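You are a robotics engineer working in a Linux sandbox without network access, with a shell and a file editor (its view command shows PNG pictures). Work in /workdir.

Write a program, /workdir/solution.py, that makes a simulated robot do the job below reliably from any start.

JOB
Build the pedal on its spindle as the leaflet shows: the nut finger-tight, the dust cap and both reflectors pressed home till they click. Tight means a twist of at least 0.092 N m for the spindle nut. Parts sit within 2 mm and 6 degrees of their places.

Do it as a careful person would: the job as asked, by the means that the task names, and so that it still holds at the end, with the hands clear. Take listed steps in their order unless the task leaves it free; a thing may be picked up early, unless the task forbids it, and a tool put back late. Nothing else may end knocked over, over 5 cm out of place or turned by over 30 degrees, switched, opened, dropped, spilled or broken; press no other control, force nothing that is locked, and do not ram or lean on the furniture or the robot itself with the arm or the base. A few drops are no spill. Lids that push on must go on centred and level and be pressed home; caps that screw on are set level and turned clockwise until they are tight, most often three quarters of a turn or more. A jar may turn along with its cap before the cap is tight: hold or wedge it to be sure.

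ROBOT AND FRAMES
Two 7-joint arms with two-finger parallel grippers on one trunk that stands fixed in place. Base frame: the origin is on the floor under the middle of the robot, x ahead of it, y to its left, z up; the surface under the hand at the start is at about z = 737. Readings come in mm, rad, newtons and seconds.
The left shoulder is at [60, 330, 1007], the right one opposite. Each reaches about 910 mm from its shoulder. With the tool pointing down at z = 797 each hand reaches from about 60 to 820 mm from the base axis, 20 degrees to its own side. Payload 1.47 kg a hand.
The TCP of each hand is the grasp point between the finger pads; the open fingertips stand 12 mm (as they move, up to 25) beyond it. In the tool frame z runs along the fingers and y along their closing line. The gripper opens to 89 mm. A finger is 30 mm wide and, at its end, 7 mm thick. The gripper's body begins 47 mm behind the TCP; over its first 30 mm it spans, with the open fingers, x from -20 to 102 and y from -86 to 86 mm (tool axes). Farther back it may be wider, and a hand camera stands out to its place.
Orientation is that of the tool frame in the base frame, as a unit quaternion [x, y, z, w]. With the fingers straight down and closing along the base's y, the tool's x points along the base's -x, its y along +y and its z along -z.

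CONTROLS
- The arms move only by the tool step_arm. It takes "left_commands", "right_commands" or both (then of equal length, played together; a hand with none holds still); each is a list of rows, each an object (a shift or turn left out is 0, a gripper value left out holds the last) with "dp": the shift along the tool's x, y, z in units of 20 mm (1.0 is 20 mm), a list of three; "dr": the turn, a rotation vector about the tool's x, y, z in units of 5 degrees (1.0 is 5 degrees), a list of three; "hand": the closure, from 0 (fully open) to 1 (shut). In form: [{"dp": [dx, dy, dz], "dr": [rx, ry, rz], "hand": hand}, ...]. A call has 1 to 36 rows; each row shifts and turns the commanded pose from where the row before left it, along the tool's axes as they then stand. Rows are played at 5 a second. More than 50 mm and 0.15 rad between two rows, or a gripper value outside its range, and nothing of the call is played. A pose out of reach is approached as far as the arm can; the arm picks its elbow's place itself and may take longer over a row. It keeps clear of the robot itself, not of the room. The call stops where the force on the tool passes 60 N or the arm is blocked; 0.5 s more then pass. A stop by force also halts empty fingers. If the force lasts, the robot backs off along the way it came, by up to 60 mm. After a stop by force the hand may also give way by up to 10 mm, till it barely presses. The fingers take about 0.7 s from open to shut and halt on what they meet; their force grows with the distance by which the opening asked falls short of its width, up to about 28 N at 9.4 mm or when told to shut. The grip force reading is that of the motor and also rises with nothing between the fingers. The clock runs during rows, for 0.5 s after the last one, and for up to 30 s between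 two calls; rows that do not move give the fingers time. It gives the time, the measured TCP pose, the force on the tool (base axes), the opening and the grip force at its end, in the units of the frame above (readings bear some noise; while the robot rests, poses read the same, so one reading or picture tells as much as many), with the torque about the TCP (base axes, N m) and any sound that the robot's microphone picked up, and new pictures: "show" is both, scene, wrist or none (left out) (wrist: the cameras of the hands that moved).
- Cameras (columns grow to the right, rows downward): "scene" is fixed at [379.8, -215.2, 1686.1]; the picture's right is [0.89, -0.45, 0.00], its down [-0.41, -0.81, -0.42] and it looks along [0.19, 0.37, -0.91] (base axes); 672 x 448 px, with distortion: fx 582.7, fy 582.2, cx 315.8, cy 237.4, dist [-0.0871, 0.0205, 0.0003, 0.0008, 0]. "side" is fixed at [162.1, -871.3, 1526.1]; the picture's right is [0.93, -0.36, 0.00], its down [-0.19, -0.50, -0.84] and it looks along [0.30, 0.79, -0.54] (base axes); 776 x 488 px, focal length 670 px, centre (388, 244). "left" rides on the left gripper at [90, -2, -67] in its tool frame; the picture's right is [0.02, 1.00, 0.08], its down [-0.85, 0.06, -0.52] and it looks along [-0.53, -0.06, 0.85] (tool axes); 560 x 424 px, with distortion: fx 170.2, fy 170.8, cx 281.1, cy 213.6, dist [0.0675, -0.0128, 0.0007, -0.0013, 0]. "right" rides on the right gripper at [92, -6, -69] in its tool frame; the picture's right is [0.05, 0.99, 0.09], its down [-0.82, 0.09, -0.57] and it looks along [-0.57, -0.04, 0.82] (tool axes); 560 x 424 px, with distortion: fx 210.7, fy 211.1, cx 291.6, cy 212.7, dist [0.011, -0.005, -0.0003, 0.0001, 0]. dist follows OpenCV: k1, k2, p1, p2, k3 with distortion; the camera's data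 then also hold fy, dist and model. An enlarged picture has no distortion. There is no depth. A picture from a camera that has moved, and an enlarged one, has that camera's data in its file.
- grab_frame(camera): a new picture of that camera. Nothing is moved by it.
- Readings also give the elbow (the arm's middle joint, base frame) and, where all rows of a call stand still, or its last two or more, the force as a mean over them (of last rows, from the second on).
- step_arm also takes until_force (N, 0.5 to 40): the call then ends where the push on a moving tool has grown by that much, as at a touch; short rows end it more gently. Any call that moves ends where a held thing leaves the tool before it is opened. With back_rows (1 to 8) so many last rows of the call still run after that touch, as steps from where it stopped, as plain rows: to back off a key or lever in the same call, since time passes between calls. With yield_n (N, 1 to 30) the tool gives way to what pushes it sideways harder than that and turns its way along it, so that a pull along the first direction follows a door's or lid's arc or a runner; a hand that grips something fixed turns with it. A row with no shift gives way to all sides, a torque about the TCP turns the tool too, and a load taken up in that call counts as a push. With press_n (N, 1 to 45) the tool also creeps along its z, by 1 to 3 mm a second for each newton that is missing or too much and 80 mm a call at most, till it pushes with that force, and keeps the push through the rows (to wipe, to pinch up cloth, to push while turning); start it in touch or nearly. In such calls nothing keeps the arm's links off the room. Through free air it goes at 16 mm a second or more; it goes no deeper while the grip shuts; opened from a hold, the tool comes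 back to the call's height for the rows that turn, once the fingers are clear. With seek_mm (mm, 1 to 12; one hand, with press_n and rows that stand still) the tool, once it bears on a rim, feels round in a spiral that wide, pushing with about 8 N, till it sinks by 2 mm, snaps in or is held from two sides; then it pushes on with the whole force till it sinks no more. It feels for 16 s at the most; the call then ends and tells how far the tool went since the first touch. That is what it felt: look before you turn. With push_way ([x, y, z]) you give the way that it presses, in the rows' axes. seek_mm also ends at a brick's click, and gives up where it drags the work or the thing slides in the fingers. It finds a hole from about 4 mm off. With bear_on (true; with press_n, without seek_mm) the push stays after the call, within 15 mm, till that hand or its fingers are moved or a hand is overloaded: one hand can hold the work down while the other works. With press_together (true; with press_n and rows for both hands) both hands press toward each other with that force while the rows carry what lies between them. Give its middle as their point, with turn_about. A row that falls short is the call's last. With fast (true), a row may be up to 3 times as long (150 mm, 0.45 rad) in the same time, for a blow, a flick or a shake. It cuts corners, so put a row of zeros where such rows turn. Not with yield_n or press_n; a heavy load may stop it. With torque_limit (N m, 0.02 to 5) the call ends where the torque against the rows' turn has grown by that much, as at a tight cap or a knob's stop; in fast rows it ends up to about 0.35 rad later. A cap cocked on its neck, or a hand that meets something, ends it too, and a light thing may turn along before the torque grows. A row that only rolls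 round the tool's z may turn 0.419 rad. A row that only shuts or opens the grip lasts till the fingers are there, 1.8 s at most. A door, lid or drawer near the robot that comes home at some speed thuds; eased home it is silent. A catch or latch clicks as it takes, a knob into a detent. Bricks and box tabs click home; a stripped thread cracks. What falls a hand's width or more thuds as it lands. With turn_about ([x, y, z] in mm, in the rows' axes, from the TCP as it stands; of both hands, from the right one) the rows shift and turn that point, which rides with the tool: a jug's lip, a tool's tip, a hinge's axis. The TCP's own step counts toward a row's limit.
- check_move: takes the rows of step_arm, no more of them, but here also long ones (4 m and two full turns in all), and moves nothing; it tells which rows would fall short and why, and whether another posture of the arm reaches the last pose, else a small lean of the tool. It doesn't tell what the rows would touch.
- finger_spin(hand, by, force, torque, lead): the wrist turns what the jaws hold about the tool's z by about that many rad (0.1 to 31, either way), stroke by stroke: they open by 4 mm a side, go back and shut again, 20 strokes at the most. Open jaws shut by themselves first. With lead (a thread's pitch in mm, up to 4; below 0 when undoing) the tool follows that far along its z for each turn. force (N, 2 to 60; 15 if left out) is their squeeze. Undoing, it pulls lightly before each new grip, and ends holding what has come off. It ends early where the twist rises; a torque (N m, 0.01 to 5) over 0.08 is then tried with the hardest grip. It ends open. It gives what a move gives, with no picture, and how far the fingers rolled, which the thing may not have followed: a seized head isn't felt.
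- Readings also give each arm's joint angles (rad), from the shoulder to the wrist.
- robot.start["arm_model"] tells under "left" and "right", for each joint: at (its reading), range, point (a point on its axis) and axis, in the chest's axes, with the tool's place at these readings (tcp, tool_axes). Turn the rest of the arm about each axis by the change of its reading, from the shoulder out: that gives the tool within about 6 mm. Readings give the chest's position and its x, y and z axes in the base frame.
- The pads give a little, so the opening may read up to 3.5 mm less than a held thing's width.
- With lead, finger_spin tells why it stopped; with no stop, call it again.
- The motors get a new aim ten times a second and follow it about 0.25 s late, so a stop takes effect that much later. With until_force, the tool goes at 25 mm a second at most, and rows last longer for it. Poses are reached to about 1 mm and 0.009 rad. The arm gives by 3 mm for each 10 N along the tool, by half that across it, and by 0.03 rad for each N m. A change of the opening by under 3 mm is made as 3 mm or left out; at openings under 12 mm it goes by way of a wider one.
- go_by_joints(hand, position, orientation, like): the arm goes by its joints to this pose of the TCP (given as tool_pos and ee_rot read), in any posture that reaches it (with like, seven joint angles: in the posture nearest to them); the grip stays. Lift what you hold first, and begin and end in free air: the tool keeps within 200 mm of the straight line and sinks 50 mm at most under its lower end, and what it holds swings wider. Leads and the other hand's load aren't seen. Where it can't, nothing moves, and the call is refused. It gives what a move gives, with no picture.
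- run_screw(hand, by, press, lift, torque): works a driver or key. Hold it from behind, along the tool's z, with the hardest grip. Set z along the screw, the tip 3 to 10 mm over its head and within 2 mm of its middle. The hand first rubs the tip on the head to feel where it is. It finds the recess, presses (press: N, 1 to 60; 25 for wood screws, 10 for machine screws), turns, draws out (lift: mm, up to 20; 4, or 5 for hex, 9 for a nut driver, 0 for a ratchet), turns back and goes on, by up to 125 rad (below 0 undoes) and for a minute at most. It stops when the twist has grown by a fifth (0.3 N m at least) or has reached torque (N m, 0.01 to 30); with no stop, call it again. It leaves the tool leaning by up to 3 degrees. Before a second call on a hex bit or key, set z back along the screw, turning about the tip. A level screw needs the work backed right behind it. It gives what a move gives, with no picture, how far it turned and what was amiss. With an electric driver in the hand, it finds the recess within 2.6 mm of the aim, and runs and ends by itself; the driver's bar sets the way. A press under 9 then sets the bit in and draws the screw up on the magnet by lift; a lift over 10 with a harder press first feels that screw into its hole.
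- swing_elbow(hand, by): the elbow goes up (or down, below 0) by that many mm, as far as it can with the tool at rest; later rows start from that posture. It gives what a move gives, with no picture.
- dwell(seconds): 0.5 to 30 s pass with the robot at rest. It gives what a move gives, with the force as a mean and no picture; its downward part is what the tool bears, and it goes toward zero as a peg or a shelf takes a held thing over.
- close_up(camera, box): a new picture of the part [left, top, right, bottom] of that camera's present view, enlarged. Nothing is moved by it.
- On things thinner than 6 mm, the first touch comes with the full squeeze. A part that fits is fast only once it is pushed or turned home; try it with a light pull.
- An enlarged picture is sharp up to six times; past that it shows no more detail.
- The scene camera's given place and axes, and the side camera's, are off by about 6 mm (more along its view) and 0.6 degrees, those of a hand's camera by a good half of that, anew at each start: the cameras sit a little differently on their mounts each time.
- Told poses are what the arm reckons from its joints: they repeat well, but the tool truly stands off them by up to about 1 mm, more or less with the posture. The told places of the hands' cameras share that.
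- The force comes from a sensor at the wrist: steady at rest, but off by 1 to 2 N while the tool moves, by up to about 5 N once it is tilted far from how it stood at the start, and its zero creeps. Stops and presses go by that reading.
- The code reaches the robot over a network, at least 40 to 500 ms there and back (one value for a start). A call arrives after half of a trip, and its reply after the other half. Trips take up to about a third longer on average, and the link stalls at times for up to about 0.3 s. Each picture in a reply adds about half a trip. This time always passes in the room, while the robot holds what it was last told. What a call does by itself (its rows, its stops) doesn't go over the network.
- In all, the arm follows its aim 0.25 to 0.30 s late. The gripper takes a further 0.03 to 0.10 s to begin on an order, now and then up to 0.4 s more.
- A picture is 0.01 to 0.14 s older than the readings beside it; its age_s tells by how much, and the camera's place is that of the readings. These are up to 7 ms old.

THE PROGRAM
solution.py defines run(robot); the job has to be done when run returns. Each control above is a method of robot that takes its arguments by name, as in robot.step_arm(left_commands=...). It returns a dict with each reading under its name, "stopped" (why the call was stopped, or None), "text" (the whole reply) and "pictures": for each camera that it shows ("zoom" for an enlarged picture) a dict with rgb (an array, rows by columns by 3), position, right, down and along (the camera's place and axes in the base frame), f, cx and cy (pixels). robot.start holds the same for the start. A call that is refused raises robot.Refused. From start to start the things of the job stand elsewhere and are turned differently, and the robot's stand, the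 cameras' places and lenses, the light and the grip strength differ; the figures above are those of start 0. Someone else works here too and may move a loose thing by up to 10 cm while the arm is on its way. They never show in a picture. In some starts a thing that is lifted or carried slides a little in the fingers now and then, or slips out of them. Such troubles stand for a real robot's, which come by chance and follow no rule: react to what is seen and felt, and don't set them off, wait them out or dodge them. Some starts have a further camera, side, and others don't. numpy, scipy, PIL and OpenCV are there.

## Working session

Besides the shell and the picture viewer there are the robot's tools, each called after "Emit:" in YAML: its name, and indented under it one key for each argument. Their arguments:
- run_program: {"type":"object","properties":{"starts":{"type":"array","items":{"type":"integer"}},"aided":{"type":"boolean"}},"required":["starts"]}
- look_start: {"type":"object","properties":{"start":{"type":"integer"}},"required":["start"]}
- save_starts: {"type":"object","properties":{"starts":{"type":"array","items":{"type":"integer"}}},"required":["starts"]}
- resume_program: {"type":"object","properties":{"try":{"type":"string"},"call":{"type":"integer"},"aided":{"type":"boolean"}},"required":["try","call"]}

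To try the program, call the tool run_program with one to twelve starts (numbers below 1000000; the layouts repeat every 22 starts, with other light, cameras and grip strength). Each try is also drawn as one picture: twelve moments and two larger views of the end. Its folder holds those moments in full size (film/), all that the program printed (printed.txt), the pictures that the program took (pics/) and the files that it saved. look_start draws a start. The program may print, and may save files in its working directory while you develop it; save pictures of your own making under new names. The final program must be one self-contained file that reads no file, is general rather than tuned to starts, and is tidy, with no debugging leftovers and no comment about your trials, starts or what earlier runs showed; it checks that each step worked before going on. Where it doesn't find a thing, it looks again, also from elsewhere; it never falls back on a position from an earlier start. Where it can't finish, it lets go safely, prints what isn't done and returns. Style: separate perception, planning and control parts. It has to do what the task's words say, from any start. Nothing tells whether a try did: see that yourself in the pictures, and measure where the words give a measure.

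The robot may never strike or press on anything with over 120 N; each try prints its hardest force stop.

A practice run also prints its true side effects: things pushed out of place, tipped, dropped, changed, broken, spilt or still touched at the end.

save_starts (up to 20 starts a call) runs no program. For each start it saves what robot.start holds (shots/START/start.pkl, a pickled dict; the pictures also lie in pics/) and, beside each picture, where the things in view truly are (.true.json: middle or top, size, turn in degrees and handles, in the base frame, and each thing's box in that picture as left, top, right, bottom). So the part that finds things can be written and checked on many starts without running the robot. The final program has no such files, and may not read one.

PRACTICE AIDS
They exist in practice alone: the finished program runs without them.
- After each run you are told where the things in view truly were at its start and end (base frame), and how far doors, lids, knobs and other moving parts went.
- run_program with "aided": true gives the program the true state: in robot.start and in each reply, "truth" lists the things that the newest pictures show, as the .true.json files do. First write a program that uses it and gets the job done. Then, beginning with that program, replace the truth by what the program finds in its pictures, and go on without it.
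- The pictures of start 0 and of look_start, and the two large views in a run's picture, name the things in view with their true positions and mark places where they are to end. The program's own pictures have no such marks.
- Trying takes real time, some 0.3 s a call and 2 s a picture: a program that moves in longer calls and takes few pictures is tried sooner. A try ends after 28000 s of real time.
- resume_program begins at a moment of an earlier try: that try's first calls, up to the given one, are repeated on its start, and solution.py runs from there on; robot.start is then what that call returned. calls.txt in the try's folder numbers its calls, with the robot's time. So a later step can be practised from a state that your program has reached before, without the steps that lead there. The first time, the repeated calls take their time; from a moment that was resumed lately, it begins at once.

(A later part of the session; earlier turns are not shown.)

```bash
cd /workdir && wc -l src/*.py
```

```text
    23 src/00_head.py
   104 src/10_geometry.py
   256 src/20_shapes.py
   212 src/25_kit.py
   181 src/30_vision.py
   435 src/35_perception.py
   378 src/40_planning.py
   242 src/50_control.py
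   503 src/60_job.py
  2334 total
```

```bash
cd /workdir && cat src/60_job.py
```

```text
# ---------------------------------------------------------------------------------------------
# The job: moving about and looking
# ---------------------------------------------------------------------------------------------

TABLE = 737.0  # its rough height, till the cameras have measured it
OVERVIEWS = [(600, 60), (600, -120), (560, 260), (560, -260), (480, 0), (690, 150), (690, -150)]
NUT_LEAD = 1.25  # mm a turn
NUT_SNUG, NUT_TIGHT = 0.05, 0.145  # N m; tight is well over the 0.092 asked for


class Worker:
    """The two arms with their cameras. One works at a time while the other is parked."""

    def __init__(self, robot):
        self.arms = {side: Arm(robot, side) for side in ("left", "right")}
        self.cameras = {side: Camera(robot, side, arm.pose) for side, arm in self.arms.items()}
        self.arm = self.arms["right"]
        self.scene = self.planner = None
        self.lookouts = itertools.cycle(OVERVIEWS)
        self.part = self.grip = self.source = None  # what the working hand holds, how, and where it took it

    @property
    def load(self):
        return [apply(inverse(self.grip.frame), self.part.shape.points)] if self.part else []

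    @property
    def room(self):
        return Room(self.scene, self.part)

    def check_hold(self):
        if self.part and not self.arm.holds(self.grip.width, self.part.give + 0.5):
            part, self.part = self.part, None
            pose = self.arm.pose @ inverse(self.grip.frame)
            part.mounted = length((pose - self.scene.home(part))[:2, 3]) < 4  # its seat is then the first place to look
            part.pose = pose if part.mounted else None
            raise Setback(f"the {part.name} is not in the fingers")

    def travel(self, pose):
        """Takes the working hand to a pose, over whatever is in the way."""
        arm = self.arm
        for attempt, tolerance in enumerate((1.2, 1.5, 1.5, 2.5)):
            corners = [pose] if self.scene is None else route(
                self.room, arm.shoulder, arm.pose, pose, arm.width, self.load, arm.twist)
            poses = self.way_through(corners) + [pose] * 3
            for leg in np.array_split(poses, len(poses) // 9 + 1):
                if len(poses) > 7:
                    self.mind_elbow()
                start = arm.pose
                going = arm.play(leg)
                self.check_hold()
                if not going:
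                    arm.move(start, 25)
                    self.ease(afresh=attempt == 1)
                    break
            if arm.reached(pose, tolerance):
                return
        raise Setback(f"the {arm.side} hand did not get where it was sent")

    def mind_elbow(self):
        """Keeps the elbow up. The tool may waver as it swings, so that waits for free air."""
        arm = self.arm
        if arm.elbow_astray and (
                self.scene is None or self.room.lift(arm.shoulder, arm.pose[None], arm.width, TRAVEL, self.load) < 2):
            arm.raise_elbow()

    def ease(self, afresh=False):
        """Brings the working arm back into an easy posture if it has left it."""
        arm = self.arm
        if arm.wound or afresh:
            arm.move(shift(z=max(TABLE + 300 - arm.pose[2, 3], 0)) @ arm.pose, 25)
            any(arm.unwind(placed(parking(arm.shoulder), arm.shoulder * [1, aside, 1] + [ahead, 0, 75]))
                for ahead, aside in ((440, 0.4), (360, 0.7), (500, 0.1)))
        self.mind_elbow()

    def park(self):
        self.ease()
        self.travel(parking(self.arm.shoulder))
        self.arm.grip(13)

    def way_through(self, corners):
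        arm, poses = self.arm, []
        for start, end in zip([arm.pose, *corners], corners):
            poses += sweep(arm.shoulder, start, end, 0.0 if poses else arm.twist)
        return poses[1:]

    def use(self, side):
        """Makes this the working hand."""
        if side != self.arm.side:
            self.park()
            self.arm = self.arms[side]
        self.ease()
        camera = self.cameras[side]
        for x, y in ((560, 280), (600, 120), (660, 300)):
            if camera.calibrated:
                break
            self.travel(overview(x, np.copysign(y, self.arm.shoulder[1]), TABLE))
            self.arm.grip(24)
            sightings = camera.sight_fingers(self.arm.width, (0, 1))
            self.arm.grip(89)
            camera.calibrate(sightings + [s for k in (0, 1) for s in camera.sight_fingers(self.arm.width, (k,))])

    def look(self, points):
        arm, camera = self.arm, self.cameras[self.arm.side]
        picture, arm.pose = camera.shoot(apply(inverse(arm.pose), points))
        blockers = fingers(arm.pose, arm.width) + [(shape, arm.pose) for shape in hand_shapes(round(arm.width))[:5]]
        return View(picture, arm.pose @ camera.mount, blockers)

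    def look_twice(self, tool, points):
        """Two views of the points from above this pose of the tool."""
        arm, views = self.arm, []
        pair = viewpoints(self.room, arm.shoulder, tool, arm.width, self.load)
        for pose in sorted(pair, key=lambda pose: length(place(pose) - place(arm.pose))):
            self.travel(pose)
            views.append(self.look(points))
            if self.part:
                views[-1].blockers.append((self.part.shape, arm.pose @ inverse(self.grip.frame)))
        return views

    def look_at_fixture(self, tool):
        scene = self.scene
        shown = [(scene.block_shape, scene.block)] + [(part.shape, part.pose) for part in scene.parts if part.mounted]
        views = self.look_twice(tool, around(np.vstack([apply(pose, shape.points) for shape, pose in shown]), 7))
        if not measure_fixture(views, scene):
            self.planner.avoid(self.arm.side, tool)
            self.find_board(600, scene.block[1, 3])
            raise Setback("the spindle did not show where it was")
        return views

    def hover(self, x, y):
        """Takes a camera high above this place."""
        y = np.clip(y, -300, 300)
        beyond = y * np.sign(self.arm.shoulder[1]) < -130
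        self.use(("left" if y > 0 else "right") if beyond and not self.part else self.arm.side)
        self.travel(overview(x, y, TABLE))
        if not self.part and self.arm.width < 85:
            self.arm.grip(89)

    def map_table(self, low, high, height, cell):
        corners = [(x, y, height) for x in (low[0], high[0]) for y in (low[1], high[1])]
        return Overhead(self.look(corners), low, high, height, cell)

    def survey(self):
        """Finds the spindle's block, and from two views of it the height of the table and the kit's size."""
        self.use("left")
        for x, y in OVERVIEWS:
            self.hover(x, y)
            overhead = self.map_table((x - 220, y - 400), (x + 300, y + 300), TABLE + 38, 3)
            for point in block_spots(overhead):
                first = sight_block(self.look(around([point, point + 50 * UP], 95)), point - 26 * UP)
                if first is None:
                    continue
                self.travel(overview(x, y - np.copysign(220, y or -self.arm.shoulder[1]), TABLE))
                second = sight_block(self.look(around([point, point + 50 * UP], 95)), place(first[1]))
                if second is not None:
                    block, scale = size_block([first, second])
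                    self.scene = Scene(board_side(overhead.view, block, scale), scale)
                    self.planner = Planner(self.scene, {side: arm.shoulder for side, arm in self.arms.items()})
                    return
        raise Setback("the spindle was not found")

    def find_board(self, x, y):
        """Looks from above this place whether the board has moved."""
        self.hover(x, y)
        track_board(self.look(around(apply(self.scene.board, self.scene.board_shape.points), 50)), self.scene)

    def search(self, wanted):
        """Looks for all parts whose places are not known, from one place after another till the wanted one is found."""
        scene, middle = self.scene, self.scene.board[1, 3]
        lost = {part: (FOUND, None) for part in scene.parts if part.pose is None}
        for x, y in itertools.islice(self.lookouts, len(OVERVIEWS)):
            self.find_board(x, middle + y)
            if scene.leaflet is None:
                behind = apply(scene.board, [(230, -220, 0), (230, 220, 0)])
                scene.leaflet = find_leaflet(self.look(around(behind, 90)), scene)
            centre = np.array([200 + 0.7 * x, middle + 0.42 * y])
            overheads = [self.map_table(centre + corner, centre + corner + (320, 430), scene.table + 15, 0.8)
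                         for corner in itertools.product((-300, -10), (-410, -20))]
            for part in sorted(lost, key=lambda part: -part.shape.radius):
                lost[part] = best_of([lost[part], *self.follow_up(part, leads(overheads, scene, part))])
                if lost[part][0] > SURE:
                    _, part.pose = lost.pop(part)
            if not any(part is wanted or part.tall for part in lost):
                return
        for part, (_, pose) in lost.items():
            part.pose = pose
        if wanted.pose is None:
            raise Setback(f"the {wanted.name} was not found")

    def follow_up(self, part, points):
        """Yields how well, and in what pose, the part shows at each of these points, till that is plain."""
        for point in points:
            score, pose = recognise(self.look(around(point, 1.3 * part.shape.radius + 10)), self.scene, part, point)
            yield score, pose
            if score > PLAIN:
                return


# ---------------------------------------------------------------------------------------------
# The job: building the pedal
# ---------------------------------------------------------------------------------------------

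class Builder(Worker):
    def adopt(self, plan):
        if plan is None:
            raise Setback("no hand can get at it")
        self.use(plan.side)
        return plan

    def way_to_fetch(self, part, change):
        """A plan for taking a loose part, or else for dragging it into the open; or None."""
        scene, planner = self.scene, self.planner
        plan, outward = planner.transfer(part, self.arm.side, change=change), part.middle - place(scene.block)
        if plan is None and scene.body.seated and length(outward) < 75 and abs(body_skew(scene, outward)) > 20:
            self.turn_body(outward)  # its wings are in the way
            plan = planner.transfer(part, self.arm.side, change=change)
        return plan or planner.drag(part, self.arm.side, change)

    def settle_on_plan(self, part):
        """How to fetch a loose part, after measuring it from where the hand will come."""
        sighted, change = None, 0.5
        for _ in range(8):
            plan = self.way_to_fetch(part, change)
            if plan is None:
                break
            self.use(plan.side)
            arm, tool = self.arm, part.pose @ plan.grip.frame
            if sighted and sighted[0] is arm and length(rotation_vector(inverse(sighted[1]) @ tool)) < 35:
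                return plan
            corners = [shift(z=110) @ tool, tool, shift(z=110) @ tool, shift(z=20) @ plan.end, plan.end]
            if not arm.can_play(self.way_through(corners)):
                self.planner.avoid(arm.side, plan.end if arm.can_play(self.way_through(corners[:3])) else tool)
                continue
            arm.grip(plan.grip.opening)
            if not measure_loose(self.look_twice(tool, around(part.middle, part.shape.radius + 16)), self.scene, part):
                self.planner.avoid(arm.side, tool)
                break
            sighted, change = (arm, tool), 5 * change
        part.pose = None
        raise Setback("it could not be taken from where it was last seen")

    def drag(self, part, plan):
        """Sets the shut fingers lightly on a loose part and draws it along."""
        arm, tool = self.arm, part.pose @ plan.grip.frame
        slide = plan.end @ inverse(tool)
        arm.grip(0)
        self.travel(shift(z=20) @ tool)
        self.planner.avoid(arm.side, tool)
        arm.approach(shift(z=PUSH_GAP) @ tool)
        arm.press(PUSH_GAP + 3, 2, 1.8)
        arm.move(shift(z=-3) @ arm.pose)
        arm.move(slide @ arm.pose, 2, until_force=5)
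        arm.retreat(shift(z=20) @ arm.pose)
        part.pose = slide @ part.pose

    def pick(self, part, plan):
        """Grips a loose part and lifts it off its place."""
        arm, grip, tool = self.arm, plan.grip, part.pose @ plan.grip.frame
        arm.grip(grip.opening)
        self.travel(tool @ shift(z=-STANDOFF))
        self.planner.avoid(arm.side, tool)
        zero = arm.force
        arm.approach(tool)
        arm.clasp(grip.width, part.soft)
        gripped = arm.holds(grip.width, part.give) and arm.width < grip.width + 2
        if not (gripped and arm.work_free(place(part.pose), zero)):
            arm.move(tool)
            self.let_go(grip)
            raise Setback("it did not come away in the fingers")
        self.part, self.grip, self.source = part, grip, tool
        self.check_hold()

    def let_go(self, grip):
        self.arm.grip(grip.opening)
        if self.part:
            self.part.pose, self.part = self.arm.pose @ inverse(grip.frame), None
        self.arm.retreat(self.arm.pose @ shift(z=-STANDOFF))

    def look_at_held(self):
        """Measures how the part sits in the fingers."""
        part, expected = self.part, inverse(self.grip.frame)
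        view = self.look(around(apply(self.arm.pose @ expected, part.shape.points), 14))
        held = measure_held(view, self.arm.pose, part, expected)
        if held is not None:
            self.grip = replace(self.grip, frame=inverse(held))
            if tilt(self.grip.frame @ expected) > 7:
                raise Setback("it has turned in the fingers")

    def put_down(self, tool):
        """Lowers the held part till it touches, at about this pose of the tool, and lets go."""
        part = self.part
        self.travel(shift(z=20) @ tool)
        self.arm.press(30, 2, 1.8)
        self.check_hold()
        self.let_go(self.grip)
        part.pose = part.squared(part.pose, 12)

    def set_aside(self, plan):
        """Puts the held part down where it can be gripped anew."""
        rest = plan.end @ inverse(self.grip.frame)
        self.travel(shift(z=30) @ plan.end)
        self.look_at_held()
        self.put_down(rest @ self.grip.frame)

    def above_seat(self, plan, height):
        """The tool's pose that holds the part this high above where it meets its seat."""
        return aim(self.scene, self.part, inverse(self.grip.frame), plan.end, self.part.seat.mouth + height)

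    def touch_down(self, plan, offset, force):
        """Lowers the held part a little way onto its seat. Returns how high above its home it then is."""
        top = self.part.seat.mouth + 2.5
        self.arm.move(shift(*offset) @ self.above_seat(plan, 2.5))
        return top - self.arm.press(min(9, top + 1 - plan.height), force, 1.8)

    def slide_on(self, plan, offset, inward):
        """Feels the held part onto its seat, from this far off the middle. Returns whether it has caught."""
        arm, seat = self.arm, self.part.seat
        rim = seat.mouth
        if seat.shallow:  # a touch off centre tells just how high the rim is
            rim = self.touch_down(plan, 3 * arm.pose[:3, 1], 2)
            arm.move(shift(z=4) @ arm.pose)
        height = self.touch_down(plan, offset, min(5, arm.purchase)) + seat.mouth - rim
        if seat.threaded:
            return height < seat.caught and self.start_thread()
        for _ in range(3):
            if self.part.keyed and height > seat.mouth - 5:  # the slot's lips are lower than its back
                arm.move(shift(*1.1 * inward) @ arm.pose)
                height -= arm.press(6, 4, 1.8)
        if plan.height < height < max(seat.mouth - 1.5, seat.caught):
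            height -= arm.press(height - plan.height + 1, min(8, arm.purchase), 4)
        return height < seat.caught

    def insert(self, part, plan):
        """Sets the held part onto its seat, by sight and then by feel, and lets go."""
        scene, arm = self.scene, self.arm
        for aside, outward in ((0, 0), (0, 1.4), (0.8, 1.4), (-0.8, 1.4), (0, 3)):
            self.look_at_fixture(self.above_seat(plan, 0))  # a miss may turn the body or shift the block
            self.look_at_held()
            self.travel(self.above_seat(plan, 7))
            self.look_at_held()
            inward = -np.sign(part.seat.home[0, 3]) * scene.home(part)[:3, 0]
            unsure = np.cross(UP, inward if part.keyed else arm.pose[:3, 1])
            caught = self.slide_on(plan, aside * unsure - outward * inward, inward)
            self.check_hold()
            if caught:
                self.let_go(self.grip)
                part.mounted, part.locked = True, part.seat.clicks and arm.clicked
                return
            arm.move(self.above_seat(plan, 7))
        self.planner.avoid(arm.side, plan.end)
        self.grip = replace(self.grip, misses=self.grip.misses + 1)
        raise Setback("it did not go on")

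    def start_thread(self):
        """Turns the held nut on the spindle's tip till a light pull no longer lifts it. Returns whether it holds."""
        arm, axis = self.arm, place(self.scene.block)
        for _ in range(3):
            arm.play([shift(z=-2.5) @ about(axis, turn(z=-angle)) @ arm.pose for angle in range(0, 31, 5)])
            arm.move(arm.measured)
            if arm.is_held_down():
                return True
        return False

    def push(self, part, plan):
        """Presses a mounted part down with the ends of the fingers."""
        arm, seat = self.arm, part.seat
        proud = apply(part.pose, part.shape.points)[:, 2].max() - apply(self.scene.home(part), part.shape.high)[2]
        tool = shift(z=proud) @ plan.end
        clear = shift(z=max(seat.mouth - proud, 10)) @ tool
        arm.grip(seat.opening)
        self.travel(clear)
        self.planner.avoid(arm.side, plan.end)
        arm.approach(tool)
        if seat.clicks:
            arm.press(PUSH_GAP + proud + 6, seat.force, 3.5, to_click=True)
            stuck = not arm.clicked
        else:
            part.resistance = min(part.resistance, arm.work_down(proud, seat.force, place(self.scene.block)))
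            stuck = part.resistance == seat.force and arm.pose[2, 3] > plan.end[2, 3] + 2
        if stuck and part is not self.scene.body:  # the body is a loose fit, and its neck is thin
            arm.press_hardest()
        arm.grip(arm.width + 8)
        part.locked |= arm.clicked
        arm.retreat(shift(z=clear[2, 3] - arm.pose[2, 3]) @ arm.pose)

    def tighten(self, nut, plan):
        """Runs the nut down its thread, and does the last of it slowly so that the block doesn't turn along."""
        arm = self.arm
        tool = shift(z=max(height_above_home(self.scene, nut), 0)) @ plan.end
        arm.grip(plan.grip.opening)
        self.travel(shift(z=15) @ tool)
        arm.approach(tool)
        for _ in range(6):
            nut.locked = arm.spin(31, NUT_SNUG, NUT_LEAD) and arm.wrench(NUT_TIGHT)
            if nut.locked or arm.width < plan.grip.width or arm.pose[2, 3] < plan.end[2, 3] - 1:
                break
        arm.grip(plan.grip.opening)
        arm.retreat(shift(z=20) @ arm.pose)

    def drive_home(self, part):
        """Pushes or screws a mounted part down till it is seen at home, and has clicked or is tight."""
        scene, threaded = self.scene, part.seat.threaded
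        choose, act = (self.planner.tighten, self.tighten) if threaded else (self.planner.push, self.push)
        self.planner.failures.clear()
        seen_by, unseen = None, 0
        for _ in range(7):
            plan = self.adopt(choose(part, self.arm.side))
            if seen_by is self.arm:  # the two arms' frames differ, so each goes by its own camera
                act(part, plan)
            self.arm.grip(70)
            views = self.look_at_fixture(plan.end)
            if part is scene.body or measure_mounted(views, scene, part):
                seen_by, unseen = self.arm, 0
                if abs(height_above_home(scene, part)) < 1.3 and (part.locked or not (threaded or part.seat.clicks)):
                    part.seated = True
                    return
                continue
            seen_by, unseen = None, unseen + 1
            self.planner.avoid(self.arm.side, plan.end)
            if unseen == 3:
                part.pose, part.mounted = None, False
                raise Setback("it did not stay on")
        raise Setback("it did not go home")

    def turn_body(self, way):
        """Turns the body on the spindle till a broad side of it faces this way."""
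        scene, body = self.scene, self.scene.body
        for _ in range(4):
            if abs(body_skew(scene, way)) < 2.5:
                return
            plan = self.adopt(self.planner.swivel(body, self.arm.side, -body_skew(scene, way)))
            frame = inverse(body.pose) @ plan.end
            self.arm.grip(plan.grip.opening)
            self.look_at_fixture(plan.end)
            self.travel(body.pose @ frame @ shift(z=-40))
            self.arm.approach(body.pose @ frame)
            self.arm.grip(plan.grip.width - 4)
            self.arm.move(about(place(body.pose), turn(z=-body_skew(scene, way))) @ self.arm.pose, 5)
            self.let_go(plan.grip)
            self.planner.avoid(self.arm.side, plan.end)
            self.look_at_fixture(plan.end)
        raise Setback("the body did not stay as it was turned")

    def fit(self, part):
        """One step of the leaflet, taken up again wherever it went wrong."""
        self.planner.failures.clear()
        setbacks = []
        for _ in range(20):
            try:
                if part.pose is None:
                    self.search(part)
                if not part.mounted and not self.part:
                    plan = self.settle_on_plan(part)
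                    if not plan.grip.width:
                        self.drag(part, plan)
                        continue
                    self.pick(part, plan)
                if not part.mounted:
                    plan = self.planner.transfer(part, self.arm.side, replace(self.grip, cost=0))
                    if plan is None:
                        self.put_down(self.source)
                        continue
                    if plan.height is None:
                        self.set_aside(plan)
                        continue
                    self.insert(part, plan)
                if not part.seated:
                    self.drive_home(part)
                if self.scene.body.mounted:
                    self.turn_body(self.scene.block[:3, 0])  # square on the block, as in the leaflet
                return
            except Setback as setback:
                print(f"{part.name}: {setback}")
                setbacks.append(str(setback))
                if setbacks[-8:] == setbacks[-1:] * 8:
                    break
        raise Setback(f"the {part.name} could not be fitted")

    def withdraw(self):
        """Puts back what is still held, and takes the hand clear."""
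        for _ in range(3):
            try:
                if self.part:
                    self.put_down(self.source)
                return self.park()
            except Setback as setback:
                print(f"withdrawing: {setback}")

    def build(self):
        undone = [part.name for part in kit(1.0)]
        try:
            self.survey()
            for part in self.scene.parts:
                self.fit(part)
                print(f"{undone.pop(0)}: fitted")
        except Setback as setback:
            print(f"Stopped, as {setback}. Not done: {', '.join(undone)}.")
        self.withdraw()


def run(robot):
    Builder(robot).build()
```

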